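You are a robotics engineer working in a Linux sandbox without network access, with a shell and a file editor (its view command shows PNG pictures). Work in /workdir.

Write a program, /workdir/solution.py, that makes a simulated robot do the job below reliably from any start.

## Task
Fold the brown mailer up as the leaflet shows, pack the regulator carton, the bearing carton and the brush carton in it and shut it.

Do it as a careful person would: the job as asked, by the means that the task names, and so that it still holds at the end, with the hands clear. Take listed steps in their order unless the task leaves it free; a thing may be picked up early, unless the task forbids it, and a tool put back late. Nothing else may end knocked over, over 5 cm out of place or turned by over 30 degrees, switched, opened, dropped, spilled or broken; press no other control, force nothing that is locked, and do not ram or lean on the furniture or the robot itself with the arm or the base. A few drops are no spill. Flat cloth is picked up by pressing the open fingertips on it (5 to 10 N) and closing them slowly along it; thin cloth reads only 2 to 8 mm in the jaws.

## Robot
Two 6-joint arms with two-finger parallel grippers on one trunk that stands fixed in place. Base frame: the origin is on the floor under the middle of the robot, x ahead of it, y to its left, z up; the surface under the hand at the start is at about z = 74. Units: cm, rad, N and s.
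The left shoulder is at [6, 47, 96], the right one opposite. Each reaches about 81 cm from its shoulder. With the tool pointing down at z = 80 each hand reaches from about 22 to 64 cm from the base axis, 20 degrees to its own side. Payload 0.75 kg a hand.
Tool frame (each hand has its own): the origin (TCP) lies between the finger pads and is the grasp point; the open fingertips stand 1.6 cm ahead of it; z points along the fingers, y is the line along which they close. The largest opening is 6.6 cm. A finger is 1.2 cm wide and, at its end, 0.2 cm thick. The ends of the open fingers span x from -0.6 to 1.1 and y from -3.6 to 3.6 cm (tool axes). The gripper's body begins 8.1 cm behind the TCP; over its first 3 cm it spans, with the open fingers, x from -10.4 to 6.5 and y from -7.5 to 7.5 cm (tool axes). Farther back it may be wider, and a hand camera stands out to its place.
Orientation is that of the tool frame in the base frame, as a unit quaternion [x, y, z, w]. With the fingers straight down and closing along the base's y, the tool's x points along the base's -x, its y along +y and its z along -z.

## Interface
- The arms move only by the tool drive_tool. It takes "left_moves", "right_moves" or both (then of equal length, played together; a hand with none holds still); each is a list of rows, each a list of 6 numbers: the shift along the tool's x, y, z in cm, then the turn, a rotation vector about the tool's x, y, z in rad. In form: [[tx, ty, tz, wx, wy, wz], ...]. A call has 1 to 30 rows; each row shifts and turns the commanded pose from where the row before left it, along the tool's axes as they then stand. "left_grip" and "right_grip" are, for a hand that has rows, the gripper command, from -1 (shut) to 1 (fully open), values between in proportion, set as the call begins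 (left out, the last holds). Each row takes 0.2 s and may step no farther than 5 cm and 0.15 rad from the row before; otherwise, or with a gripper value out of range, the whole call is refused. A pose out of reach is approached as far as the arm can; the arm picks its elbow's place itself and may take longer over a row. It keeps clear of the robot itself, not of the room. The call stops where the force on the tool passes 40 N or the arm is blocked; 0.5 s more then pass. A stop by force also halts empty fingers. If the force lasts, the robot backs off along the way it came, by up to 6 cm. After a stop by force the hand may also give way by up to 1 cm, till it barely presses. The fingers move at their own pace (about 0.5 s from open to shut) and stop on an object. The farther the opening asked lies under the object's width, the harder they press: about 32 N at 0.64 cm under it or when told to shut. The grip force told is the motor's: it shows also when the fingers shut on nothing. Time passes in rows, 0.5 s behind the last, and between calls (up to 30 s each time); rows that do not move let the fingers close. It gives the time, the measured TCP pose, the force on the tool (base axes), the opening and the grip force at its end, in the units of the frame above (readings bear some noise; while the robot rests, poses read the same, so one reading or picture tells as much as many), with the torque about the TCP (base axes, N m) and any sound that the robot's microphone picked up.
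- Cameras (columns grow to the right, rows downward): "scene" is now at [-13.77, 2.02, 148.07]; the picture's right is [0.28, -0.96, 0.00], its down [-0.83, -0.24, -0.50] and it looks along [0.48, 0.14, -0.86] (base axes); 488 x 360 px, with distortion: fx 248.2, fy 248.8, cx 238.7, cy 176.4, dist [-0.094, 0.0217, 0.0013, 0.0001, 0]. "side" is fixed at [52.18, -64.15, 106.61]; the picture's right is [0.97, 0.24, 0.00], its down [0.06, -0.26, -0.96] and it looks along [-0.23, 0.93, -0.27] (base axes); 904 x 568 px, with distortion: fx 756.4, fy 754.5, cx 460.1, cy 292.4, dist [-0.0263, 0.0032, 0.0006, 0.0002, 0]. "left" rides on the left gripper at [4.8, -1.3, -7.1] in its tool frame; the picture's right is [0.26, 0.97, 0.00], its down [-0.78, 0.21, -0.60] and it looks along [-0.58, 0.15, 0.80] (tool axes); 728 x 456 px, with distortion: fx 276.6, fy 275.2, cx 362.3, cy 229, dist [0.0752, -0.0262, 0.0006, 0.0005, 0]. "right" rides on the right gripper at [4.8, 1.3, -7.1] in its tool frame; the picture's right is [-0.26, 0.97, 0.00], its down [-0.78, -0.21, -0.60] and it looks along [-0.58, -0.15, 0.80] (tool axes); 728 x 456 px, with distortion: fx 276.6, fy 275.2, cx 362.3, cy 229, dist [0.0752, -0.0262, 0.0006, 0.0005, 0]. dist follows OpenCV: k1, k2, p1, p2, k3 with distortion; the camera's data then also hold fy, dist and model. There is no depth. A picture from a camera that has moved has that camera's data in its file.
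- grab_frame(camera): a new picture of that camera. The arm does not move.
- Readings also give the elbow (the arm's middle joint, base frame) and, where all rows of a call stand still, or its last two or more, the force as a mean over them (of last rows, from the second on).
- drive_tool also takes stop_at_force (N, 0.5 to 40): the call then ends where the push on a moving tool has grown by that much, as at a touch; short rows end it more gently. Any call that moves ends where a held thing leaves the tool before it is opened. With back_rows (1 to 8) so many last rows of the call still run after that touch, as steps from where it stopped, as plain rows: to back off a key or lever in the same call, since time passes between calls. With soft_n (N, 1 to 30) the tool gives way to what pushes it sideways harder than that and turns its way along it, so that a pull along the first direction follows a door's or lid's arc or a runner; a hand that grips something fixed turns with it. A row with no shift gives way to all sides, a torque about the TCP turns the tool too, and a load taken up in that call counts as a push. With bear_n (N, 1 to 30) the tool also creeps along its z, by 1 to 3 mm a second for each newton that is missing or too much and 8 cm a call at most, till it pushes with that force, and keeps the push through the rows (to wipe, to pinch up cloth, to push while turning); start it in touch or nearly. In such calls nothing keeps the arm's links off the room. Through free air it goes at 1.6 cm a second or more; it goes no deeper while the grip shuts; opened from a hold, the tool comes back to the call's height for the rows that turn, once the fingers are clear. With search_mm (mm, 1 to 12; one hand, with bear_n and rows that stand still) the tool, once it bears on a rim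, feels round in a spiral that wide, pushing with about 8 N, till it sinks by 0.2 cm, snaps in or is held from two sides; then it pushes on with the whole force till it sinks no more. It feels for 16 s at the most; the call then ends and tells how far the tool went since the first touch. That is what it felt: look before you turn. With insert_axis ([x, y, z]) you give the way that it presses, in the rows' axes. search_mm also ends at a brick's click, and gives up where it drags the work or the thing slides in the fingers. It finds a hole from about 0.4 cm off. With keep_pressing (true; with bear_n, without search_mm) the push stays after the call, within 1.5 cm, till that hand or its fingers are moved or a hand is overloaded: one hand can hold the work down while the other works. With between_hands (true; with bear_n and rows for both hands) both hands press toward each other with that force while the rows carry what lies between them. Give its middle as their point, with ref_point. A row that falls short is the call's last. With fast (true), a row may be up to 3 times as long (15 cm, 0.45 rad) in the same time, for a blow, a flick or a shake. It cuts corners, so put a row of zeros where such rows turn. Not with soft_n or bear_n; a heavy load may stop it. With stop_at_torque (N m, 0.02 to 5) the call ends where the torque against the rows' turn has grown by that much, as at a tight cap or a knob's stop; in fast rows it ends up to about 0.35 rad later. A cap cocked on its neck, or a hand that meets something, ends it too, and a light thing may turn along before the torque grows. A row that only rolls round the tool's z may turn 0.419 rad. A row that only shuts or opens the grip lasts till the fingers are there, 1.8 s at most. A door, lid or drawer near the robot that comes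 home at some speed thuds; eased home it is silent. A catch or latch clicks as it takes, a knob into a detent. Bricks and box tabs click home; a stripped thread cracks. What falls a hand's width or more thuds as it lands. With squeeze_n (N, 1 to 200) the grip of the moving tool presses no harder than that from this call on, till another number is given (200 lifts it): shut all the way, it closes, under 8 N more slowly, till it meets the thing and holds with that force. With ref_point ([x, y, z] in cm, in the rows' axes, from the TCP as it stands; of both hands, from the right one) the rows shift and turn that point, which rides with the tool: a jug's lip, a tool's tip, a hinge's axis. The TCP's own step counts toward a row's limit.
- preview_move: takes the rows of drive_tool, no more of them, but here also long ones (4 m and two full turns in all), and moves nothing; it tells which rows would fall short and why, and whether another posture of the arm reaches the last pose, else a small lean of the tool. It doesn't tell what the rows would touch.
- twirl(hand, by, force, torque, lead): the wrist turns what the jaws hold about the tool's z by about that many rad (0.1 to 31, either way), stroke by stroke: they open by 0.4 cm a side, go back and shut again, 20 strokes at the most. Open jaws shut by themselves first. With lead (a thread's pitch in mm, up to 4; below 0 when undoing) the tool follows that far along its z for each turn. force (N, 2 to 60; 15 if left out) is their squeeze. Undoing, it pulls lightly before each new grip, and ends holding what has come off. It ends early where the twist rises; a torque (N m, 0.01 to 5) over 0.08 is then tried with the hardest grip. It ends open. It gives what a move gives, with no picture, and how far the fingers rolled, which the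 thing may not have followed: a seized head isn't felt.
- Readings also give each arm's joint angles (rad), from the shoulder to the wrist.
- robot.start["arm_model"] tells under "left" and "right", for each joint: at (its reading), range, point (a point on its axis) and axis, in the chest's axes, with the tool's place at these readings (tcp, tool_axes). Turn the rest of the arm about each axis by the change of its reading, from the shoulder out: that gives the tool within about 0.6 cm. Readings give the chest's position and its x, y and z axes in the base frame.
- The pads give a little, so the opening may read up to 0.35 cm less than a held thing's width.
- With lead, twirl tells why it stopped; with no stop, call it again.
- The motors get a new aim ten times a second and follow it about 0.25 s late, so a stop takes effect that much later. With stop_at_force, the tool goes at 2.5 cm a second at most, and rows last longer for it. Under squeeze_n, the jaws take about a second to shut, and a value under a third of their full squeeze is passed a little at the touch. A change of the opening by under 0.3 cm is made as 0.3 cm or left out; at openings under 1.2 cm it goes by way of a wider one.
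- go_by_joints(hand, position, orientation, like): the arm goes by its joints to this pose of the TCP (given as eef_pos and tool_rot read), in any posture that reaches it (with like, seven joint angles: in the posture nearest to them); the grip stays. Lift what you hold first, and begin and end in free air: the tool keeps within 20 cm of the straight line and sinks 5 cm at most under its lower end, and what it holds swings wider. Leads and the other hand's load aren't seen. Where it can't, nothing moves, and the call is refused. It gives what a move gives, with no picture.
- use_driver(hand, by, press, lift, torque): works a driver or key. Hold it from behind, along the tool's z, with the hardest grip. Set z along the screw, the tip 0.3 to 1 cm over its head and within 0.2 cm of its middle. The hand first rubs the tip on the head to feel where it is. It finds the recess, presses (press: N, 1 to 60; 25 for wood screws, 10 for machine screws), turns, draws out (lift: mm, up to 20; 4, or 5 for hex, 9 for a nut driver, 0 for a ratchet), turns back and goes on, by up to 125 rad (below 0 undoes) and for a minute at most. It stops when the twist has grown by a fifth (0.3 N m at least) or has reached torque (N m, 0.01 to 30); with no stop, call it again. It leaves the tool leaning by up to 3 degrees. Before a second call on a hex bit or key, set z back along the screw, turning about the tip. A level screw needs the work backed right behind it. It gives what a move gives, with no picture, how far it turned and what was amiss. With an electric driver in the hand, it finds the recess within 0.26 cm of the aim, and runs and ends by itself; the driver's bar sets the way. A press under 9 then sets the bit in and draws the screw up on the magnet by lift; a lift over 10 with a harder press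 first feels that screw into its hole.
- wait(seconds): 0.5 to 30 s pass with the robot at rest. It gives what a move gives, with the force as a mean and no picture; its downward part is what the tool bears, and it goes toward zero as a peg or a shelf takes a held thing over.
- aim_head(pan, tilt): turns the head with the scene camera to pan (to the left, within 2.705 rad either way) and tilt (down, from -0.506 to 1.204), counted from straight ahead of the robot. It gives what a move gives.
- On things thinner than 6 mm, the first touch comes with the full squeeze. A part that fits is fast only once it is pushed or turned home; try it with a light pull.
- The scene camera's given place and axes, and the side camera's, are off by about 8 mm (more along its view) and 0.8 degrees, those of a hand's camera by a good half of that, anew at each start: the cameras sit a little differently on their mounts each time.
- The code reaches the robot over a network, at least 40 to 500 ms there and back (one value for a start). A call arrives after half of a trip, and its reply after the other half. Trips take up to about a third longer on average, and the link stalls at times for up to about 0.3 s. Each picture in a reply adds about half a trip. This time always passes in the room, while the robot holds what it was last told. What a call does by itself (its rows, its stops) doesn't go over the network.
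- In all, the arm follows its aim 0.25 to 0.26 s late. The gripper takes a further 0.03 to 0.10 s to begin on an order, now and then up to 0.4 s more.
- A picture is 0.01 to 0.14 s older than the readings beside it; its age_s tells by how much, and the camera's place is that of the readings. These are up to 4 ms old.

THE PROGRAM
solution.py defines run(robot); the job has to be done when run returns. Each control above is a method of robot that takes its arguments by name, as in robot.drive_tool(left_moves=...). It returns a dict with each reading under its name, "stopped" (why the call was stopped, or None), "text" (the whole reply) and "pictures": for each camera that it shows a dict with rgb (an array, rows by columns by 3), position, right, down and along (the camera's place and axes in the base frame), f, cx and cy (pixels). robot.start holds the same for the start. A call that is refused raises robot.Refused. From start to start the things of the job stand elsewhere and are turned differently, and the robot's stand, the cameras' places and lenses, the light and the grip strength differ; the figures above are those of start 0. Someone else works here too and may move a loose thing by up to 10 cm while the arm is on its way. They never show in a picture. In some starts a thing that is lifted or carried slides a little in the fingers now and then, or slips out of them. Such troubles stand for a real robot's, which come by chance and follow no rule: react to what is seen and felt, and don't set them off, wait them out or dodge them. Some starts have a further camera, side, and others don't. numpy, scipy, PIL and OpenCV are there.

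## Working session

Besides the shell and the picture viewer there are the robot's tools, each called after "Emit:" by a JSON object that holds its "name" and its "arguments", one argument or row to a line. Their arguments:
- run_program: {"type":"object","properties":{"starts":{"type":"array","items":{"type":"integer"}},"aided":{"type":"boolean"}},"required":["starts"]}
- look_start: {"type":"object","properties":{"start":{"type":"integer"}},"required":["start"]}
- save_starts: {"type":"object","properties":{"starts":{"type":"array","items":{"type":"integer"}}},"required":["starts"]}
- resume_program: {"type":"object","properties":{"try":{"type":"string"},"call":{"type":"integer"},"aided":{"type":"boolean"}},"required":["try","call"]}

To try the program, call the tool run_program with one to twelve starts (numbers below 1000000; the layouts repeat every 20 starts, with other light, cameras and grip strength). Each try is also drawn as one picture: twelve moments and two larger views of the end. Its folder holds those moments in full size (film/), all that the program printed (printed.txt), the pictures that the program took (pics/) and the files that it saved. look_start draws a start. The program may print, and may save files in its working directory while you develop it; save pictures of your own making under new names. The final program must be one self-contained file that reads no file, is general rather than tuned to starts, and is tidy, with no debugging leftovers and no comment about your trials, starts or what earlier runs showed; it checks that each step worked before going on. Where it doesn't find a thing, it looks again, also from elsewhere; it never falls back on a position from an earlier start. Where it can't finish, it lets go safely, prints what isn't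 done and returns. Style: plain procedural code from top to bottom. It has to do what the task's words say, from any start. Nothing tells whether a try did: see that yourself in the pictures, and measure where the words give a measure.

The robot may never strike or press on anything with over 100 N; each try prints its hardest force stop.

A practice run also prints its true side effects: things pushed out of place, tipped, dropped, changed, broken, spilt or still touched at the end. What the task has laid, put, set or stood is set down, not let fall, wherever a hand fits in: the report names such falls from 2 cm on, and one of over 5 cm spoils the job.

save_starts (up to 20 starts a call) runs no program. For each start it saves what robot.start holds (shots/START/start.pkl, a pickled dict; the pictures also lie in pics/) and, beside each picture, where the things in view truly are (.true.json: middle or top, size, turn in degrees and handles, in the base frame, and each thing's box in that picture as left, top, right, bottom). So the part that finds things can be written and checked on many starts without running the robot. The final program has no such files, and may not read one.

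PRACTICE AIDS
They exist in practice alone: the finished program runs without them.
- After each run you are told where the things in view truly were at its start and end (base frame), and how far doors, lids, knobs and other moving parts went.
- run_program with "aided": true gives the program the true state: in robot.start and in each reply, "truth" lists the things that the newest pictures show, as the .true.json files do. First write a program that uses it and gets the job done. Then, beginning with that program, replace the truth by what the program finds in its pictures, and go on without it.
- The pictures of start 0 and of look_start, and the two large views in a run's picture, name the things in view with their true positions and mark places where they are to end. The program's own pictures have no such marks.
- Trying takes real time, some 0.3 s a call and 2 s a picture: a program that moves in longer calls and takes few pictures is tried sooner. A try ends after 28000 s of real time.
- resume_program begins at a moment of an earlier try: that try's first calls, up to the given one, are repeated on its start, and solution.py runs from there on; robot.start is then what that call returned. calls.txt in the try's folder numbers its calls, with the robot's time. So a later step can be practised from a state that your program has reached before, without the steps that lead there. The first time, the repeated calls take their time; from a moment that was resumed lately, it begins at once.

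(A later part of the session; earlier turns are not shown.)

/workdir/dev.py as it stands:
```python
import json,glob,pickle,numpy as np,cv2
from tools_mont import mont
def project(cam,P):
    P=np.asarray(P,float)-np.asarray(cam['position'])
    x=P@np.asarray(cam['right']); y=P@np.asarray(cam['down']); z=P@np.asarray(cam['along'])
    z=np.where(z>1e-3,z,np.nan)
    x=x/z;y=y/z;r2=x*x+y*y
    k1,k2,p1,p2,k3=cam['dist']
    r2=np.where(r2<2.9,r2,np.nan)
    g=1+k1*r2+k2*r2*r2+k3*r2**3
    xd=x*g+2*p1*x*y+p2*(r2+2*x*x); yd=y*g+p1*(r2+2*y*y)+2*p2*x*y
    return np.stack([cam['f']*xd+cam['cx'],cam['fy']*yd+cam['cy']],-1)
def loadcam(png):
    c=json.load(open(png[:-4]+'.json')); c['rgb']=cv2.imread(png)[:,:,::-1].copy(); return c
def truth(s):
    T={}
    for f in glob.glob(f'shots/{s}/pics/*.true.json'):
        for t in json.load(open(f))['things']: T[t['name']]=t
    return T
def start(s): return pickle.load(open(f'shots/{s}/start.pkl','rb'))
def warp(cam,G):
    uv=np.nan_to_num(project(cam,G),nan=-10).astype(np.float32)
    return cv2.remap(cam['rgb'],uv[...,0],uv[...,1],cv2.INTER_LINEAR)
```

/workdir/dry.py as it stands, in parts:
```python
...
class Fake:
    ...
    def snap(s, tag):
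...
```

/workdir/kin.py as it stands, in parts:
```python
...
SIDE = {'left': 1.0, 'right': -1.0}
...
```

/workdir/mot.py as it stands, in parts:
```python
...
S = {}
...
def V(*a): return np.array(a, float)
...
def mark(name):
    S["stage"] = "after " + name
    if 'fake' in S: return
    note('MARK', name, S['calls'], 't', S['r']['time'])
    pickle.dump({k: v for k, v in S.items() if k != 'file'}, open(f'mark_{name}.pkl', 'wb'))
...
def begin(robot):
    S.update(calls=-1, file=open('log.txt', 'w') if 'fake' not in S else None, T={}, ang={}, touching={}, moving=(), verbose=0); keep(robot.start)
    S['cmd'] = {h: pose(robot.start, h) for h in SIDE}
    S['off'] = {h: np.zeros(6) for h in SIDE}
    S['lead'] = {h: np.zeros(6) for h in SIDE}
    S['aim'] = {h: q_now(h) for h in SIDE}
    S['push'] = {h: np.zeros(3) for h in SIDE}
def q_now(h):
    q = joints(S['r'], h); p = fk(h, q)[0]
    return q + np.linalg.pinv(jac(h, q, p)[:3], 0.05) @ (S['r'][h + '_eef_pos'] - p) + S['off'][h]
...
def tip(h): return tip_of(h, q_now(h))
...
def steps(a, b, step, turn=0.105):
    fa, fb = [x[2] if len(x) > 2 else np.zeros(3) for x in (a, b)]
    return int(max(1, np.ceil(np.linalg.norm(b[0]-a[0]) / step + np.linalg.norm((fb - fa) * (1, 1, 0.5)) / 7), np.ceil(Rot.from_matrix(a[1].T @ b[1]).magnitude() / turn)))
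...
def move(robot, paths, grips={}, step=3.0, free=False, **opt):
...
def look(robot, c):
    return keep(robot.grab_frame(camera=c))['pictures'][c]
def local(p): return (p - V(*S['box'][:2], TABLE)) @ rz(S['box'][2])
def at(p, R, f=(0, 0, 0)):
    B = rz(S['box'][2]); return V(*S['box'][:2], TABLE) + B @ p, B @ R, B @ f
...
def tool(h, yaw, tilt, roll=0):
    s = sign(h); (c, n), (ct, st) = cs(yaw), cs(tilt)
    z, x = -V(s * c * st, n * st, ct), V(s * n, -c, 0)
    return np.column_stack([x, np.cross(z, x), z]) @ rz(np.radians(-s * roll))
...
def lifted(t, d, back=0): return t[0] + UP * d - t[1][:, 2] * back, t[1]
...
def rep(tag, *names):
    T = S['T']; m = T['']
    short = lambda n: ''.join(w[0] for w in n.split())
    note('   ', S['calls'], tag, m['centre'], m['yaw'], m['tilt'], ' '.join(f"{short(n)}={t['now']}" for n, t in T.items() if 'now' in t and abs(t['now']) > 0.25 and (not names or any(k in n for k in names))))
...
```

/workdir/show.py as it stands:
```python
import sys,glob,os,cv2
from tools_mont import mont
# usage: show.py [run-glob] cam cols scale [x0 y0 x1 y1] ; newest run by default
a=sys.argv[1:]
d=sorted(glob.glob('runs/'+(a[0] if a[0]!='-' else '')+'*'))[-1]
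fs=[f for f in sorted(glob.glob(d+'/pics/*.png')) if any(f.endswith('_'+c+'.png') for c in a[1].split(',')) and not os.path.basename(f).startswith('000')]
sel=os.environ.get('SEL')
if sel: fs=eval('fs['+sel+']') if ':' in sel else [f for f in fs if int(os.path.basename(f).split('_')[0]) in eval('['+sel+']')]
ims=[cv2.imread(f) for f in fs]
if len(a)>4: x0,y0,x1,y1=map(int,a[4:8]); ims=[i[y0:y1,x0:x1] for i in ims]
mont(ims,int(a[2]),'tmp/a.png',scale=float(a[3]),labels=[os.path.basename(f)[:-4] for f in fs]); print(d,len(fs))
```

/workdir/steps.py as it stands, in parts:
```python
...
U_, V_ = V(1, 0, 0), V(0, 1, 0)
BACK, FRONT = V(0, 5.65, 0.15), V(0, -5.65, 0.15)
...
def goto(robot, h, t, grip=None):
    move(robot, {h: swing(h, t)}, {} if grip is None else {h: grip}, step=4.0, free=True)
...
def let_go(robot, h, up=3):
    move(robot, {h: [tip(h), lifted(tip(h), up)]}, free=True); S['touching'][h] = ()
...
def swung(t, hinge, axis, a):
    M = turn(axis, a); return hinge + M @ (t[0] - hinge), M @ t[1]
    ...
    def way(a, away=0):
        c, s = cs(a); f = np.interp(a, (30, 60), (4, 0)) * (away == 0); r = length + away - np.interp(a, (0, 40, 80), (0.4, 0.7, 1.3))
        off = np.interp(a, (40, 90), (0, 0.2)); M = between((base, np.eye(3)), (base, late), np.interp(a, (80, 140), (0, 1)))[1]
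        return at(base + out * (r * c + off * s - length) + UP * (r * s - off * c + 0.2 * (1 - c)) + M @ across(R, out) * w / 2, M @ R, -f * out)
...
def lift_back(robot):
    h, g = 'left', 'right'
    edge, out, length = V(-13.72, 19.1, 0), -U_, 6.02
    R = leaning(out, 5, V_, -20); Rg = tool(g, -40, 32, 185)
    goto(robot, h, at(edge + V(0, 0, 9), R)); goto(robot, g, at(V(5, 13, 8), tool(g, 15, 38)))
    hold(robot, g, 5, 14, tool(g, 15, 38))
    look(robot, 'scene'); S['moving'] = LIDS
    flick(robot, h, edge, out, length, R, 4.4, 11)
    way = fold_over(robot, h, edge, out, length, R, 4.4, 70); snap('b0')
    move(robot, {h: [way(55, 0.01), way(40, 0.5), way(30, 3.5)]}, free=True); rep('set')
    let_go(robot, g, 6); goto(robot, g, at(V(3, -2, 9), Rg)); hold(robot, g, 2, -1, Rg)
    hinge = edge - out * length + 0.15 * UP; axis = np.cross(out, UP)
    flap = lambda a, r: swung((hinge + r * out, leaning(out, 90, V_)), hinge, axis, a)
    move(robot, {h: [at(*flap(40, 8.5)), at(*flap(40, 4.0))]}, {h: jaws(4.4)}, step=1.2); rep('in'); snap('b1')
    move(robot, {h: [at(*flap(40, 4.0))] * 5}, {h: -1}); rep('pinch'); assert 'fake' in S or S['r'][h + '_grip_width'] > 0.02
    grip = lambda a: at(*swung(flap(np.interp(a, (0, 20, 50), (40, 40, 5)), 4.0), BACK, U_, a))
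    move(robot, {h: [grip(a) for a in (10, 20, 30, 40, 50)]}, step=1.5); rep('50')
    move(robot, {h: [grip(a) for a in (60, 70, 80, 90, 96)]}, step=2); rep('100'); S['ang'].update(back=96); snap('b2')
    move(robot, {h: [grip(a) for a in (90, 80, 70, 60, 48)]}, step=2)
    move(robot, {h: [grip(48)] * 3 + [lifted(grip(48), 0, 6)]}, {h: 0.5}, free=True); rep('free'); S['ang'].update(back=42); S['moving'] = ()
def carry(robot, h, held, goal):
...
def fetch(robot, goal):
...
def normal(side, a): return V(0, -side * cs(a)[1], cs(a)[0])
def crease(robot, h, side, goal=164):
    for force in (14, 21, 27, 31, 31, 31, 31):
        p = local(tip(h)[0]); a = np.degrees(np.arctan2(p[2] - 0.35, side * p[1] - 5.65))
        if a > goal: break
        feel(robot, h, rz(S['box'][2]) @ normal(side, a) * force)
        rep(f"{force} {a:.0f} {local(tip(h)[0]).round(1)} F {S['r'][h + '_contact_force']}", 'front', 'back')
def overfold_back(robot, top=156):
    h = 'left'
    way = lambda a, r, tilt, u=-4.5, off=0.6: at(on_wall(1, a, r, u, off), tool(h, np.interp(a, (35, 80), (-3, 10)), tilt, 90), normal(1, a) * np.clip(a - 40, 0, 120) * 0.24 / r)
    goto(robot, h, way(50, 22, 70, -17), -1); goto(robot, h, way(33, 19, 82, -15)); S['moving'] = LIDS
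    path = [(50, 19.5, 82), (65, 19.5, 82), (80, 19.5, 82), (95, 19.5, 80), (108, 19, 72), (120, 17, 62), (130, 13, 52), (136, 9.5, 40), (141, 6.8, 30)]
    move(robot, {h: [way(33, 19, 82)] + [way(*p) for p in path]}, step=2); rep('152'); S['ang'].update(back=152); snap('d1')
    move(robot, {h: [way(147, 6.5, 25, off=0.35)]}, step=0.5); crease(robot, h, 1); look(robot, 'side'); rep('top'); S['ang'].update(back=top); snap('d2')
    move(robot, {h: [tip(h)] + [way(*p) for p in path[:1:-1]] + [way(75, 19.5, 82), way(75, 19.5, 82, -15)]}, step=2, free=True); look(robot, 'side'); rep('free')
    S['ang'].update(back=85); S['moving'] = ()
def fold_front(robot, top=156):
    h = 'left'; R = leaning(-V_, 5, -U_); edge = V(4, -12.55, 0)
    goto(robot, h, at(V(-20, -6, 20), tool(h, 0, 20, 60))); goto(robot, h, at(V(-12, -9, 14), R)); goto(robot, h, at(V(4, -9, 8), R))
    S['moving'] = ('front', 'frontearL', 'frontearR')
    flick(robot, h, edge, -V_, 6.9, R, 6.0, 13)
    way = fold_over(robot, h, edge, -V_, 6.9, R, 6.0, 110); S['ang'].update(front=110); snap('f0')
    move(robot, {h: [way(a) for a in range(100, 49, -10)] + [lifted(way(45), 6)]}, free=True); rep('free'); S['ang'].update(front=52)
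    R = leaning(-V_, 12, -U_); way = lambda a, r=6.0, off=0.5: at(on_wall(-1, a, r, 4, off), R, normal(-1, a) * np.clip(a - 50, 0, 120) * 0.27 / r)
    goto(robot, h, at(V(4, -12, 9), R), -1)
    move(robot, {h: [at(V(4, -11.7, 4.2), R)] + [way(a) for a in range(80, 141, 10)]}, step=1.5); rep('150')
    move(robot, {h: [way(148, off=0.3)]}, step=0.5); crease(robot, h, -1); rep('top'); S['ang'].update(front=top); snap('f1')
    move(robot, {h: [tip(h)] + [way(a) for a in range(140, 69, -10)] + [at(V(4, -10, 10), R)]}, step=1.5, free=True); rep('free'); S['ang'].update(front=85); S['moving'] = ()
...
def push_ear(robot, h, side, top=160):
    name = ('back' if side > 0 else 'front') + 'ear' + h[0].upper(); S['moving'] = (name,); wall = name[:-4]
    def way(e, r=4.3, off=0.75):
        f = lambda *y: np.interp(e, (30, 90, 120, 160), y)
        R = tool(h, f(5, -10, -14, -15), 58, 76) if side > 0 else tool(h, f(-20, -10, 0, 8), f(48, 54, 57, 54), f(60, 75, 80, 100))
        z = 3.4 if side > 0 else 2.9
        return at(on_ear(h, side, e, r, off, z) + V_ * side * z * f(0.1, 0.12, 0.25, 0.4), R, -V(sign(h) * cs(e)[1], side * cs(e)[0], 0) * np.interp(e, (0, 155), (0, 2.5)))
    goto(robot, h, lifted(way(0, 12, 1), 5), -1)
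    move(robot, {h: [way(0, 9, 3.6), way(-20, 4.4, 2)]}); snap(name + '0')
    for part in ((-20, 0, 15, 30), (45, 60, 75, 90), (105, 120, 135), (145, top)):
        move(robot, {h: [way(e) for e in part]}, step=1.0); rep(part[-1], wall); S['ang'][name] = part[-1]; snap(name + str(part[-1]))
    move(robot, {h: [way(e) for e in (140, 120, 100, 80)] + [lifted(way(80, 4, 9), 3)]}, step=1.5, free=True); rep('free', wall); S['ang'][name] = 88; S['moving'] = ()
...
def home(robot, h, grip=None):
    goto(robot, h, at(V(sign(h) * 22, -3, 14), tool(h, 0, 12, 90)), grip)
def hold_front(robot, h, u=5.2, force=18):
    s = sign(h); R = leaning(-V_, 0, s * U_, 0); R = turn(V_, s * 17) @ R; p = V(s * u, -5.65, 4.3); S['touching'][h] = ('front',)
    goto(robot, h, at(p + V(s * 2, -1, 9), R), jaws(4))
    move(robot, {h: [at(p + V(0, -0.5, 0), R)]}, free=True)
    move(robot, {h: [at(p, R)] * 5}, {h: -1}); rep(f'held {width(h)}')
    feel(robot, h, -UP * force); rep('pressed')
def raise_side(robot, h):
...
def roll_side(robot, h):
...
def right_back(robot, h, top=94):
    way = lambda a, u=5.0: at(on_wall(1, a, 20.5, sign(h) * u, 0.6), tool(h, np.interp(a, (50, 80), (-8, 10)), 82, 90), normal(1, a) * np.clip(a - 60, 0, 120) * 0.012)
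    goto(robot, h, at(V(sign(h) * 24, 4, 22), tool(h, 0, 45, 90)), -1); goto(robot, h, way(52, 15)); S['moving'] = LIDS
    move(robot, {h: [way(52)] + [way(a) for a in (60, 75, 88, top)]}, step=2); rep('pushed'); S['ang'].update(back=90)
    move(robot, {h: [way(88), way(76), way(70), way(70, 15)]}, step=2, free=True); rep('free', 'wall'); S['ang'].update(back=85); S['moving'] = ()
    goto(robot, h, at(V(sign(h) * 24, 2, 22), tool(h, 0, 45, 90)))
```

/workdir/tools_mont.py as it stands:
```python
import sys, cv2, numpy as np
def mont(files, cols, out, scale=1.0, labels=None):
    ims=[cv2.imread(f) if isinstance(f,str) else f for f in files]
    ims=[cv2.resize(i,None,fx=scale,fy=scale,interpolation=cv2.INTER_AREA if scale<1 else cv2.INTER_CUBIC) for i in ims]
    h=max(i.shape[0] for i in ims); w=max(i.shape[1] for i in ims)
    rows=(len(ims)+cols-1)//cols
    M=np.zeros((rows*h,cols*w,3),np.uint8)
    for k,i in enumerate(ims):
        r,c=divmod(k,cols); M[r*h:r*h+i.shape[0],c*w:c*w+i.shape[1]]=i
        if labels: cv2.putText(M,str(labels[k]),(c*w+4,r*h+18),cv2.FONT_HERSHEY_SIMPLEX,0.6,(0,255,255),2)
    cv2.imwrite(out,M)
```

Emit:
{"name": "resume_program", "arguments": {
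  "try": "runs/021_start10",
  "call": 47,
  "aided": true
}}

```text
start 10: the program ran to its end; ended at 187 s after 41 calls; force stops 0; side effects: mailer right side is still touched; picture: runs/035_start10/film.png
truly, at the start (base frame, cm): brown mailer middle [35.5, 1.3, 74.1], turned -93.0 degrees; regulator carton middle [36.8, -30.8, 75.0], turned 1.0 degrees; brown mailer inside top [35.9, 1.3, 74.3], turned -93.0 degrees; bearing carton middle [62.8, -21.8, 74.8], turned 87.0 degrees; brush carton middle [48.1, -28.0, 74.8], turned 67.0 degrees; brown mailer front wall middle [26.4, 1.7, 74.1], turned to -0.0 degrees (shut 90.0, open 0.0); brown mailer back wall middle [44.6, 0.9, 74.1], turned to -0.0 degrees (shut 90.0, open 0.0); brown mailer right outer wall middle [34.9, -10.9, 74.1], turned to -0.0 degrees (shut 90.0, open 0.0); brown mailer left outer wall middle [36.0, 13.6, 74.1], turned to -0.0 degrees (shut 90.0, open 0.0); large heat sink middle [39.2, -43.3, 75.4], turned -84.0 degrees; brown mailer right front ear middle [26.0, -9.3, 74.1], turned to -0.0 degrees (shut 90.0, open 0.0); brown mailer right back ear middle [43.9, -10.1, 74.1], turned to 0.0 degrees (shut 90.0, open 0.0); brown mailer left front ear middle [27.0, 12.7, 74.1], turned to -0.0 degrees (shut 90.0, open 0.0); lead frame middle [49.9, -44.6, 74.4], turned -98.0 degrees; brown mailer left back ear middle [44.9, 11.9, 74.1], turned to 0.0 degrees (shut 90.0, open 0.0); brown mailer right wall top middle [34.8, -14.7, 74.1], turned to 0.0 degrees (shut 90.0, open 0.0)
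truly, at the end (base frame, cm): brown mailer middle [38.6, 6.3, 74.2], turned -90.0 degrees; regulator carton middle [36.8, -30.8, 75.0], turned 1.0 degrees; brown mailer inside top [39.0, 6.3, 74.3], turned -90.0 degrees; bearing carton middle [62.8, -21.8, 74.8], turned 87.0 degrees; brush carton middle [48.1, -28.0, 74.8], turned 67.0 degrees; brown mailer right wall top middle [38.7, -9.8, 74.1], turned to 1.6 degrees (shut 90.0, open 0.0); brown mailer right outer wall middle [38.7, -6.0, 74.1], turned to -0.1 degrees (shut 90.0, open 0.0); brown mailer right inner wall middle [38.7, -13.5, 74.2], turned to -0.0 degrees (shut 90.0, open 0.0); brown mailer right back ear middle [46.1, -4.4, 77.1], turned to -26.1 degrees (shut 90.0, open 0.0); brown mailer right front ear middle [30.6, -4.7, 76.4], turned to -0.7 degrees (shut 90.0, open 0.0); brown mailer front wall middle [30.5, 6.3, 76.5], turned to 44.2 degrees (shut 90.0, open 0.0); brown mailer right lid wing middle [47.2, -3.9, 86.2], turned to -1.0 degrees (shut 90.0, open 0.0); brown mailer back wall middle [45.0, 6.4, 77.5], turned to 77.3 degrees (shut 90.0, open 0.0); brown mailer left front ear middle [30.5, 17.3, 76.5], turned to 0.1 degrees (shut 90.0, open 0.0); brown mailer lid middle [47.1, 6.4, 86.2], turned to -1.0 degrees (shut 90.0, open 0.0); brown mailer left outer wall middle [38.5, 18.6, 74.2], turned to 0.0 degrees (shut 90.0, open 0.0)
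truly, parts that move: brown mailer front wall turns from 90 (shut) to 0 (open) degrees: -0 at the start, -0.1 to 92.4 on the way, 44.2 at the end; brown mailer back wall turns from 90 (shut) to 0 (open) degrees: -0 at the start, -0.1 to 154.3 on the way, 77.3 at the end; brown mailer right outer wall turns from 90 (shut) to 0 (open) degrees: -0 at the start, -0.2 to 1.4 on the way, -0.1 at the end; brown mailer left outer wall turns from 90 (shut) to 0 (open) degrees: -0 at the start, -0 to 0.1 on the way, 0 at the end; brown mailer right front ear turns from 90 (shut) to 0 (open) degrees: -0 at the start, -0.7 to 1.4 on the way, -0.7 at the end; brown mailer right back ear turns from 90 (shut) to 0 (open) degrees: 0 at the start, -46.3 to 0.3 on the way, -26.1 at the end; brown mailer left front ear turns from 90 (shut) to 0 (open) degrees: -0 at the start, -0 to 0.1 on the way, 0.1 at the end; brown mailer left back ear turns from 90 (shut) to 0 (open) degrees: 0 at the start, -46.3 to 0.1 on the way, -26.1 at the end
```

```bash
cd /workdir; cut -c1-200 runs/035_start10/log.txt; python show.py - side 3 1.3 250 120 600 420
```

```text
    53 152 [38.2, 6.4, 74.1] -88.0 0 bw=138.4 rfe=1.4 rbe=-4.5 lbe=-4.1 rwt=1.6 llw=19.6 l=1.7 tf=1.2 rlw=-1.1
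    55 14 135 [-4.6  1.4  4.2] F [5.4, 0.6, 8.1] [38.2, 6.4, 74.1] -88.0 0 bw=142.2 rfe=1.4 rbe=-10.6 lbe=-10.6
    56 21 138 [-4.6  1.2  4. ] F [10.8, 1.3, 15.7] [38.2, 6.4, 74.1] -88.0 0 bw=144.8 rfe=1.4 rbe=-15.6 lbe=-15.6
    57 27 140 [-4.6  1.   3.9] F [14.9, -1.2, 17.2] [38.2, 6.4, 74.1] -88.0 0 bw=146.9 rfe=1.4 rbe=-20.8 lbe=-20.8
    58 31 143 [-4.6  0.8  3.7] F [14.9, -2.4, 18.6] [38.2, 6.4, 74.1] -88.0 0 bw=148.8 rfe=1.4 rbe=-26.4 lbe=-26.4
    59 31 145 [-4.6  0.7  3.5] F [16.2, -4.0, 18.7] [38.2, 6.4, 74.1] -88.0 0 bw=150.5 rfe=1.4 rbe=-31.5 lbe=-31.5
    60 31 147 [-4.6  0.6  3.4] F [11.9, -0.1, 21.0] [38.2, 6.4, 74.1] -88.0 0 bw=152.0 rfe=1.4 rbe=-37.5 lbe=-37.5
    61 31 149 [-4.6  0.5  3.2] F [12.9, -1.2, 20.3] [38.2, 6.4, 74.1] -88.0 0 bw=154.2 rfe=1.4 rbe=-45.8 lbe=-45.8
    62 top [38.2, 6.4, 74.1] -88.0 0 bw=154.3 rfe=1.4 rbe=-46.3 lbe=-46.3 rwt=1.6 llw=19.6 l=1.7 tf=1.2 rlw=-1.1
    64 free [38.2, 6.4, 74.1] -88.0 0 bw=89.7 rfe=1.4 rbe=-26.1 lbe=-26.1 rwt=1.6 llw=19.6 l=1.7 tf=0.6 rlw=-1.1
MARK d 64 t 139.3
  edge 0.95 -0.21 z -0.1 -0.07 load 8.0 3.8
    73 12 load 10 [38.5, 6.3, 74.2] -89.0 0 fw=6.7 bw=89.5 rfe=1.3 rbe=-26.1 lbe=-26.1 rwt=1.6 llw=19.7 l=1.4 tf=0.6 rlw=-1.0
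    74 25 load 10 [38.6, 6.3, 74.2] -89.0 0 fw=19.4 bw=89.5 rfe=1.3 rbe=-26.1 lbe=-26.1 rwt=1.6 llw=19.7 l=1.4 tf=0.6 rlw=-1.0
    75 36 load 8 [38.6, 6.3, 74.1] -90.0 0 fw=30.5 bw=89.5 rfe=1.3 rbe=-26.1 lbe=-26.1 rwt=1.6 llw=19.7 l=1.4 tf=0.6 rlw=-1.0
    76 set [38.6, 6.3, 74.1] -90.0 0 fw=10.3 bw=89.5 rfe=1.3 rbe=-26.1 lbe=-26.1 rwt=1.6 llw=19.7 l=1.4 tf=0.6 rlw=-1.0
    79 40 [38.6, 6.3, 74.4] -90.0 2 fw=36.3 bw=89.4 row=1.4 rfe=1.3 rbe=-26.1 lbe=-26.1 rwt=1.6 llw=19.7 l=1.4 tf=0.6 rlw=-1.0
    80 110 [38.6, 6.3, 74.1] -90.0 0 fw=92.4 bw=89.4 rfe=-0.7 rbe=-26.1 lbe=-26.1 rwt=1.6 llw=19.7 l=1.4 tf=0.5 rlw=-1.0
    81 free [38.6, 6.3, 74.1] -90.0 0 fw=44.2 bw=89.3 rfe=-0.7 rbe=-26.1 lbe=-26.1 rwt=1.6 llw=19.7 l=1.4 tf=0.5 rlw=-1.0
    83 150 [38.6, 6.3, 74.1] -90.0 0 fw=44.2 bw=89.3 rfe=-0.7 rbe=-26.1 lbe=-26.1 rwt=1.6 llw=19.7 l=1.4 tf=0.5 rlw=-1.0
    85 14 149 [1.8 1.9 3.4] F [1.6, -1.8, -0.3] [38.6, 6.3, 74.1] -90.0 0 fw=44.2 bw=84.2 rfe=-0.7 rbe=-26.1 lbe=-26.1
    86 21 158 [-0.3  3.5  2.6] F [-0.2, -0.4, 1.0] [38.6, 6.3, 74.2] -90.0 0 fw=44.2 bw=77.2 rfe=-0.7 rbe=-26.1 lbe=-26.1
    86 top [38.6, 6.3, 74.2] -90.0 0 fw=44.2 bw=77.2 rfe=-0.7 rbe=-26.1 lbe=-26.1 rwt=1.6 llw=19.7 l=-1.0 tf=0.5 rlw=-1.0
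    87 free [38.6, 6.3, 74.2] -90.0 0 fw=44.2 bw=77.3 rfe=-0.7 rbe=-26.1 lbe=-26.1 rwt=1.6 llw=19.7 l=-1.0 tf=0.5 rlw=-1.0
MARK f 88 t 187.1
runs/035_start10 3
```

```bash
cd /workdir; ls runs/023_start10 runs/024_start10; cut -c1-170 runs/023_start10/log.txt | head -60
```

```text
runs/023_start10:
calls.txt
film
film.png
log.txt
mark_e2.pkl
mark_e3.pkl
mark_e4.pkl
mark_e5.pkl
pics
printed.txt
solution.py

runs/024_start10:
calls.txt
film
film.png
log.txt
mark_h.pkl
mark_s1.pkl
mark_s2.pkl
pics
printed.txt
solution.py
    89 30 [38.3, 6.3, 74.1] -89.0 0 bw=83.5 rbe=-11.3 lbe=18.8
    90 90 [38.3, 6.3, 74.1] -89.0 0 bw=83.5 rbe=-11.3 lbe=82.1
    91 135 [38.3, 6.3, 74.1] -89.0 0 bw=69.7 rbe=-11.3 lbe=130.9
    92 160 [38.3, 6.3, 74.1] -89.0 0 bw=64.5 rbe=-11.3 lbe=157.9
    93 free [38.3, 6.3, 74.1] -89.0 0 bw=64.5 rbe=-11.2 lbe=80.0
    96 30 [38.3, 6.3, 74.1] -89.0 0 fw=85.0 rfe=-18.5 lfe=21.8
    97 90 [38.3, 6.3, 74.2] -89.0 0 fw=87.9 rfe=-18.5 lfe=84.6
    98 135 [38.3, 6.3, 74.1] -89.0 0 fw=74.9 rfe=-18.5 lfe=135.6
    99 160 [38.3, 6.3, 74.1] -89.0 0 fw=73.0 rfe=-18.5 lfe=168.9
    100 free [38.3, 6.3, 74.1] -89.0 0 fw=73.0 rfe=-18.5 lfe=86.6
MARK e2 101 t 215.9
MARK e3 106 t 225.2
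    109 30 [38.3, 6.3, 74.2] -89.0 0 bw=65.7 rbe=16.7 lbe=80.0
    110 90 [38.3, 6.3, 74.2] -89.0 0 bw=65.7 rbe=76.9 lbe=80.0
    111 135 [38.3, 6.3, 74.2] -89.0 0 bw=68.9 rbe=125.7 lbe=80.0
    112 160 [38.3, 6.3, 74.1] -89.0 0 bw=58.5 rbe=151.5 lbe=80.0
    113 free [38.3, 6.3, 74.2] -89.0 0 bw=58.5 rbe=77.0 lbe=80.0
    116 30 [38.3, 6.3, 74.2] -89.0 0 fw=84.3 rfe=19.5 lfe=86.6
    117 90 [38.3, 6.3, 74.2] -89.0 0 fw=90.5 rfe=82.3 lfe=86.6
    118 135 [38.3, 6.3, 74.2] -89.0 0 fw=72.8 rfe=134.4 lfe=86.6
    119 160 [38.3, 6.3, 74.2] -89.0 0 fw=66.1 rfe=163.4 lfe=86.6
    120 free [38.3, 6.4, 74.2] -89.0 0 fw=66.1 rfe=83.8 lfe=86.5
MARK e4 121 t 256.2
    124 pushed [38.3, 6.4, 74.2] -89.0 0 fw=87.3 bw=60.5 rfe=83.8 rbe=77.0 lfe=86.5 lbe=80.0
    125 free [38.3, 6.4, 74.2] -89.0 0 fw=85.2 bw=60.5 rfe=83.8 rbe=77.0 lfe=86.5 lbe=80.0
    128 pushed [38.3, 6.4, 74.9] -89.0 5 fw=85.2 bw=72.9 rfe=83.8 rbe=77.2 lfe=86.5 lbe=79.9
    129 free [38.3, 6.4, 74.2] -89.0 0 fw=85.2 bw=72.9 rfe=83.8 rbe=77.0 lfe=86.4 lbe=79.8
    131 end [38.3, 6.4, 74.2] -89.0 0 fw=85.2 bw=72.9 rfe=83.8 rbe=77.0 lfe=86.4 lbe=79.8 rwt=0.7 llw=19.8 l=0.6 tf=0.6 lwt=1.5
MARK e5 131 t 277.5
```

```bash
cd /workdir; cat runs/023_start10/solution.py runs/024_start10/solution.py runs/021_start10/solution.py
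```

```text
import sys; sys.path.insert(0,'/workdir')
from steps import *
def run(robot):
    begin(robot)
    if 'fake' in S:
        S['box']=V(35.5,1.3,np.radians(-92.65)); lift_back(robot); fetch(robot,V(38.5,7,np.radians(-90))); overfold_back(robot); fold_front(robot)
    else: restore('/workdir/runs/022_start10/mark_f.pkl')
    goto(robot,'left',at(V(-20,-6,14),tool('left',0,25,90)))
    push_ear(robot,'left',1); push_ear(robot,'left',-1); look(robot,'side'); mark('e2')
    goto(robot,'left',at(V(-17,0,8),tool('left',10,38))); hold(robot,'left',-14.8,0,tool('left',10,38)); let_go(robot,'right',8); mark('e3')
    push_ear(robot,'right',1); push_ear(robot,'right',-1); look(robot,'side'); mark('e4')
    right_wall(robot,'right',-1); right_wall(robot,'right',1); look(robot,'side'); look(robot,'scene'); rep('end'); mark('e5')
import sys; sys.path.insert(0,'/workdir')
from steps import *
def run(robot):
    begin(robot)
    if 'fake' in S:
        S['box']=V(38.5,6.4,np.radians(-90)); S['ang']=dict(front=85,back=80,frontearL=85,frontearR=85,backearL=80,backearR=80); home(robot,'right'); home(robot,'left')
    else: restore('/workdir/runs/023_start10/mark_e5.pkl')
    let_go(robot,'left',6); home(robot,'left'); hold_front(robot,'left'); home(robot,'right'); mark('h')
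    raise_side(robot,'right'); look(robot,'side'); mark('s1')
    roll_side(robot,'right'); look(robot,'side'); look(robot,'right'); mark('s2')
import sys; sys.path.insert(0,'/workdir')
from steps import *
def run(robot):
    begin(robot)
    if 'fake' in S:
        S['box']=V(35.5,1.3,np.radians(-92.65)); lift_back(robot)
    else: restore('/workdir/runs/020_start10/mark_b.pkl')
    fetch(robot,V(38.5,7,np.radians(-90))); mark('c')
    overfold_back(robot); mark('d')
    fold_front(robot); look(robot,'side'); mark('f')
    goto(robot,'left',at(V(-20,-6,14),tool('left',0,25,90)))
    back_ear(robot,'left'); look(robot,'scene'); mark('e1')
    front_ear(robot,'left'); look(robot,'scene'); mark('e2')
```

```bash
cd /workdir; python - <<'E'
s=open('/workdir/steps.py').read()
s=s.replace("np.interp(a, (0, 20, 50), (40, 40, 5))","np.interp(a, (0, 20, 50, 75), (40, 40, 5, -15))")
s=s.replace("""    move(robot, {h: [grip(a) for a in (90, 80, 70, 60, 48)]}, step=2)
""","""    grip = lambda a: at(*swung(flap(np.interp(a, (48, 90), (0, -15)), 4.0), BACK, U_, a))
    move(robot, {h: [grip(a) for a in (90, 80, 70, 60, 48)]}, step=2)
""")
s=s.replace("def crease(robot, h, side, goal=164):\n    for force in (14, 21, 27, 31, 31, 31, 31):","def crease(robot, h, side, goal):\n    for force in (14, 22, 28, 31, 31, 31, 31, 31, 31, 31):")
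s=s.replace("""        rep(f"{force} {a:.0f} {local(tip(h)[0]).round(1)} F""","""        assert np.linalg.norm(local(tip(h)[0]) - p) < 1.5
        rep(f"{force} {a:.0f} {local(tip(h)[0]).round(1)} F""")
s=s.replace("crease(robot, h, 1)","crease(robot, h, 1, 151)").replace("crease(robot, h, -1)","crease(robot, h, -1, 146)")
s=s.replace("""    goto(robot, h, at(V(4, -12, 9), R), -1)
    move(robot, {h: [at(V(4, -11.7, 4.2), R)] + [way(a) for a in range(80, 141, 10)]}""","""    goto(robot, h, at(V(4, -13, 9), R), -1)
    move(robot, {h: [at(V(4, -13, 3), R), at(V(4, -11.2, 3), R), at(V(4, -9.6, 4.6), R)] + [way(a) for a in range(80, 141, 10)]}""")
s=s.replace("""    move(robot, {h: [way(0, 9, 3.6), way(-20, 4.4, 2)]}); snap(name + '0')
    for part in ((-20, 0, 15, 30),""","""    first = -42 if side > 0 else -25
    move(robot, {h: [way(first, 8, 1.5), way(first, 4.4, 1.5)]}); snap(name + '0')
    for part in ((first, first / 2, 0, 15, 30),""")
s=s.replace("goto(robot, h, lifted(way(0, 12, 1), 5), -1)","goto(robot, h, lifted(way(-20, 12, 1), 5), -1)")
open('/workdir/steps.py','w').write(s)
E
sed -n 1,30p runs/020_start10/solution.py; cat > solution.py <<'E'
import sys; sys.path.insert(0,'/workdir')
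from steps import *
def run(robot):
    begin(robot)
    S['off']={'left':np.radians([0.3,-0.3,0.3,-0.4,-0.9,-0.6]),'right':np.radians([-1.5,0.7,-1,2.1,2.6,0.7])}
    S['aim']={h:q_now(h) for h in SIDE}
    S['box']=V(35.5,1.3,np.radians(-92.65))
    lift_back(robot); mark('b'); fetch(robot,V(38.5,7,np.radians(-90))); mark('c')
    overfold_back(robot); mark('d'); fold_front(robot); mark('f'); S['ang'].update(backearL=-33,backearR=-33,frontearL=-11,frontearR=-11,back=92)
    goto(robot,'left',at(V(-20,-6,14),tool('left',0,25,90)))
    push_ear(robot,'left',1); push_ear(robot,'left',-1); mark('e2')
    home(robot,'left'); hold_front(robot,'left'); let_go(robot,'right',8); mark('e3')
    push_ear(robot,'right',1); push_ear(robot,'right',-1); home(robot,'right'); look(robot,'side'); mark('e4')
    raise_side(robot,'right'); mark('s1'); right_back(robot,'right'); mark('rb')
    roll_side(robot,'right'); look(robot,'side'); mark('s2')
E
python dry.py 10 2>&1 | cut -c1-200 | head -50
```

```text
import sys; sys.path.insert(0,'/workdir')
from steps import *
def run(robot):
    begin(robot)
    S['off']={'left':np.radians([0.3,-0.3,0.3,-0.4,-0.9,-0.6]),'right':np.radians([-1.5,0.7,-1,2.1,2.6,0.7])}
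    S['aim']={h:q_now(h) for h in SIDE}
    S['box']=V(35.5,1.3,np.radians(-92.65)); S['verbose']=0
    lift_back(robot); look(robot,'side'); mark('b')
    overfold_back(robot,V(38.5,1,np.radians(-90))); look(robot,'side'); mark('d')
    fold_front(robot); look(robot,'side'); mark('f')
   snap b0 {}
   snap b1 {}
   snap b2 {'lf:wingL': 0.4}
   call 31 None {'l:table': 0.5}
   call 32 None {'l:table': 0.5}
   snap d0 {}
   call 48 after c {'l:table': 0.3}
   snap d1 {'rf:backearR': 0.9}
   snap d2 {'lf:back': 0.9, 'rf:backearR': 0.9}
   snap f0 {'lf:front': 0.1}
   snap f1 {'lf:front': 0.9}
   call 90 after f {'lb:tuck': 0.6}
   call 93 after f {'l:table': 0.6}
   snap backearL0 {'lf:backearL': 0.5}
   call 94 after f {'l:table': 0.6}
   snap backearL30 {'lf:backearL': 0.9}
   call 95 after f {'l:table': 0.6}
   snap backearL90 {'lf:backearL': 0.3}
   call 96 after f {'l:table': 0.6, 'lf:back': 0.5, 'lf:wingL': 0.0, 'lb:wingL': -0.1}
   snap backearL135 {'lf:back': 0.5, 'lf:backearL': -0.1, 'lf:wingL': 0.0, 'lb:wingL': -0.1}
   call 97 after f {'l:table': 0.6, 'lf:back': -0.1, 'lf:lid': -0.1, 'lf:wingL': -0.1, 'lb:lid': 0.6, 'lb:tuck': 0.3, 'lb:frontearL': 0.9, 'lb:wingL': -0.1}
   snap backearL160 {'lf:back': -0.1, 'lf:lid': -0.1, 'lf:backearL': -0.1, 'lf:wingL': -0.1, 'lb:lid': 0.6, 'lb:tuck': 0.3, 'lb:wingL': -0.1}
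   call 98 after f {'l:table': 0.6, 'lf:back': -0.1, 'lf:lid': 0.2, 'lf:wingL': -0.1, 'lb:tuck': 0.9, 'lb:wingL': -0.1}
   call 100 after f {'l:beam': 0.5}
   snap frontearL0 {'lf:frontearL': 0.8}
   snap frontearL30 {'lf:frontearL': 0.2}
   call 102 after f {'l:table': 0.9}
   snap frontearL90 {'lf:frontearL': 0.2}
   call 103 after f {'l:table': 0.4, 'lf:backearL': 0.8, 'lb:wingL': -0.0}
   snap frontearL135 {'lf:frontearL': -0.1, 'lb:wingL': 0.1}
   call 104 after f {'l:table': 0.9, 'lf:front': -0.1, 'lb:wingL': 0.4}
   snap frontearL160 {'lf:front': -0.1, 'lf:frontearL': -0.1}
   call 105 after f {'l:table': 0.4, 'lf:front': -0.1, 'lf:backearL': 0.9, 'lb:wingL': 0.1}
   call 109 after e2 {'lf:frontearL': 0.5}
   call 110 after e2 {'lf:frontearL': 0.4}
   call 111 after e2 {'lf:frontearL': 0.4}
   call 114 after e3 {'r:table': 0.6}
   snap backearR0 {'lf:front': -0.1, 'lf:frontearL': 0.4, 'rf:backearR': 0.5}
   call 115 after e3 {'r:table': 0.6}
   snap backearR30 {'lf:front': -0.1, 'lf:frontearL': 0.4, 'rf:backearR': 0.9}
   call 116 after e3 {'r:table': 0.6}
   snap backearR90 {'lf:front': -0.1, 'lf:frontearL': 0.4, 'rf:backearR': 0.3}
   call 117 after e3 {'r:table': 0.6, 'rf:back': 0.5, 'rf:wingR': 0.0, 'rb:wingR': -0.1}
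   snap backearR135 {'lf:front': -0.1, 'lf:frontearL': 0.4, 'rf:back': 0.5, 'rf:backearR': -0.1, 'rf:wingR': 0.0, 'rb:wingR': -0.1}
   call 118 after e3 {'r:table': 0.6, 'rf:back': -0.1, 'rf:lid': -0.1, 'rf:wingR': -0.1, 'rb:lid': 0.6, 'rb:tuck': 0.3, 'rb:frontearR': 0.9, 'rb:wingR': -0.1}
   snap backearR160 {'lf:front': -0.1, 'lf:frontearL': 0.4, 'rf:back': -0.1, 'rf:lid': -0.1, 'rf:backearR': -0.1, 'rf:wingR': -0.1, 'rb:lid': 0.6, 'rb:tuck': 0.3, 'rb:wingR': -0.1}
   call 119 after e3 {'r:table': 0.6, 'rf:back': -0.1, 'rf:lid': 0.2, 'rf:wingR': -0.1, 'rb:tuck': 0.9, 'rb:wingR': -0.1}
   call 121 after e3 {'r:beam': 0.5}
   snap frontearR0 {'lf:front': -0.1, 'lf:frontearL': 0.4, 'rf:frontearR': 0.8}
   snap frontearR30 {'lf:front': -0.1, 'lf:frontearL': 0.4, 'rf:frontearR': 0.2}
```

```bash
cd /workdir; python - <<'E'
s=open('/workdir/steps.py').read()
s=s.replace("first = -42 if side > 0 else -25","first = -42 if side > 0 else -20")
s=s.replace("[way(first, 8, 1.5), way(first, 4.4, 1.5)]","[way(first, 8, 1.5) if side > 0 else way(0, 9, 3.6), way(first, 4.4, 1.5)]")
s=s.replace("lifted(way(-20, 12, 1), 5)","lifted(way(-20 * (side > 0), 12, 1), 5)")
open('/workdir/steps.py','w').write(s)
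E
python dry.py 10 2>&1 | cut -c1-200 | grep -E "beam|hands|time|cannot"
```

```text
time 369 calls 166
```

Emit:
{"name": "run_program", "arguments": {
  "starts": [10],
  "aided": true
}}

```text
start 10: the program ran to its end; ended at 355 s after 164 calls; force stops 0; side effects: mailer front is still touched; picture: runs/036_start10/film.png
truly, at the start (base frame, cm): brown mailer middle [35.5, 1.3, 74.1], turned -93.0 degrees; regulator carton middle [36.8, -30.8, 75.0], turned 1.0 degrees; brown mailer inside top [35.9, 1.3, 74.3], turned -93.0 degrees; bearing carton middle [62.8, -21.8, 74.8], turned 87.0 degrees; brush carton middle [48.1, -28.0, 74.8], turned 67.0 degrees; brown mailer front wall middle [26.4, 1.7, 74.1], turned to -0.0 degrees (shut 90.0, open 0.0); brown mailer back wall middle [44.6, 0.9, 74.1], turned to -0.0 degrees (shut 90.0, open 0.0); brown mailer right outer wall middle [34.9, -10.9, 74.1], turned to -0.0 degrees (shut 90.0, open 0.0); brown mailer left outer wall middle [36.0, 13.6, 74.1], turned to -0.0 degrees (shut 90.0, open 0.0); large heat sink middle [39.2, -43.3, 75.4], turned -84.0 degrees; brown mailer right front ear middle [26.0, -9.3, 74.1], turned to -0.0 degrees (shut 90.0, open 0.0); brown mailer right back ear middle [43.9, -10.1, 74.1], turned to 0.0 degrees (shut 90.0, open 0.0); brown mailer left front ear middle [27.0, 12.7, 74.1], turned to -0.0 degrees (shut 90.0, open 0.0); lead frame middle [49.9, -44.6, 74.4], turned -98.0 degrees; brown mailer left back ear middle [44.9, 11.9, 74.1], turned to 0.0 degrees (shut 90.0, open 0.0); brown mailer right wall top middle [34.8, -14.7, 74.1], turned to 0.0 degrees (shut 90.0, open 0.0)
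truly, at the end (base frame, cm): brown mailer middle [38.2, 6.8, 74.2], turned -92.0 degrees; regulator carton middle [36.8, -30.8, 75.0], turned 1.0 degrees; brown mailer inside top [38.6, 6.8, 74.3], turned -92.0 degrees; bearing carton middle [62.8, -21.8, 74.8], turned 87.0 degrees; brush carton middle [48.1, -28.0, 74.8], turned 67.0 degrees; brown mailer left front ear middle [35.3, 15.5, 77.5], turned to 87.6 degrees (shut 90.0, open 0.0); brown mailer front wall middle [32.5, 6.9, 77.6], turned to 88.8 degrees (shut 90.0, open 0.0); brown mailer right inner wall middle [38.0, -3.2, 81.9], turned to 44.5 degrees (shut 90.0, open 0.0); brown mailer right lid wing middle [44.4, -3.6, 86.6], turned to -0.9 degrees (shut 90.0, open 0.0); brown mailer right wall top middle [37.9, -6.3, 79.9], turned to 55.7 degrees (shut 90.0, open 0.0); brown mailer right front ear middle [34.8, -1.8, 77.6], turned to 85.6 degrees (shut 90.0, open 0.0); brown mailer left back ear middle [41.9, 15.6, 77.6], turned to 80.6 degrees (shut 90.0, open 0.0); brown mailer left outer wall middle [38.6, 19.1, 74.2], turned to 0.4 degrees (shut 90.0, open 0.0); brown mailer right outer wall middle [37.9, -4.2, 76.9], turned to 50.5 degrees (shut 90.0, open 0.0); brown mailer right back ear middle [41.4, -2.1, 77.7], turned to 83.3 degrees (shut 90.0, open 0.0); brown mailer lid middle [44.7, 6.7, 86.6], turned to 1.0 degrees (shut 90.0, open 0.0)
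truly, parts that move: brown mailer front wall turns from 90 (shut) to 0 (open) degrees: -0 at the start, -0.1 to 145 on the way, 88.8 at the end; brown mailer back wall turns from 90 (shut) to 0 (open) degrees: -0 at the start, -0.1 to 154.2 on the way, 86.3 at the end; brown mailer right outer wall turns from 90 (shut) to 0 (open) degrees: -0 at the start, -0.2 to 90.4 on the way, 50.5 at the end; brown mailer left outer wall turns from 90 (shut) to 0 (open) degrees: -0 at the start, -0 to 0.7 on the way, 0.4 at the end; brown mailer right front ear turns from 90 (shut) to 0 (open) degrees: -0 at the start, -15.6 to 160.6 on the way, 85.6 at the end; brown mailer right back ear turns from 90 (shut) to 0 (open) degrees: 0 at the start, -45.7 to 156.3 on the way, 83.3 at the end; brown mailer left front ear turns from 90 (shut) to 0 (open) degrees: -0 at the start, -15.6 to 170.8 on the way, 87.6 at the end; brown mailer left back ear turns from 90 (shut) to 0 (open) degrees: 0 at the start, -45.7 to 159.3 on the way, 80.6 at the end
```

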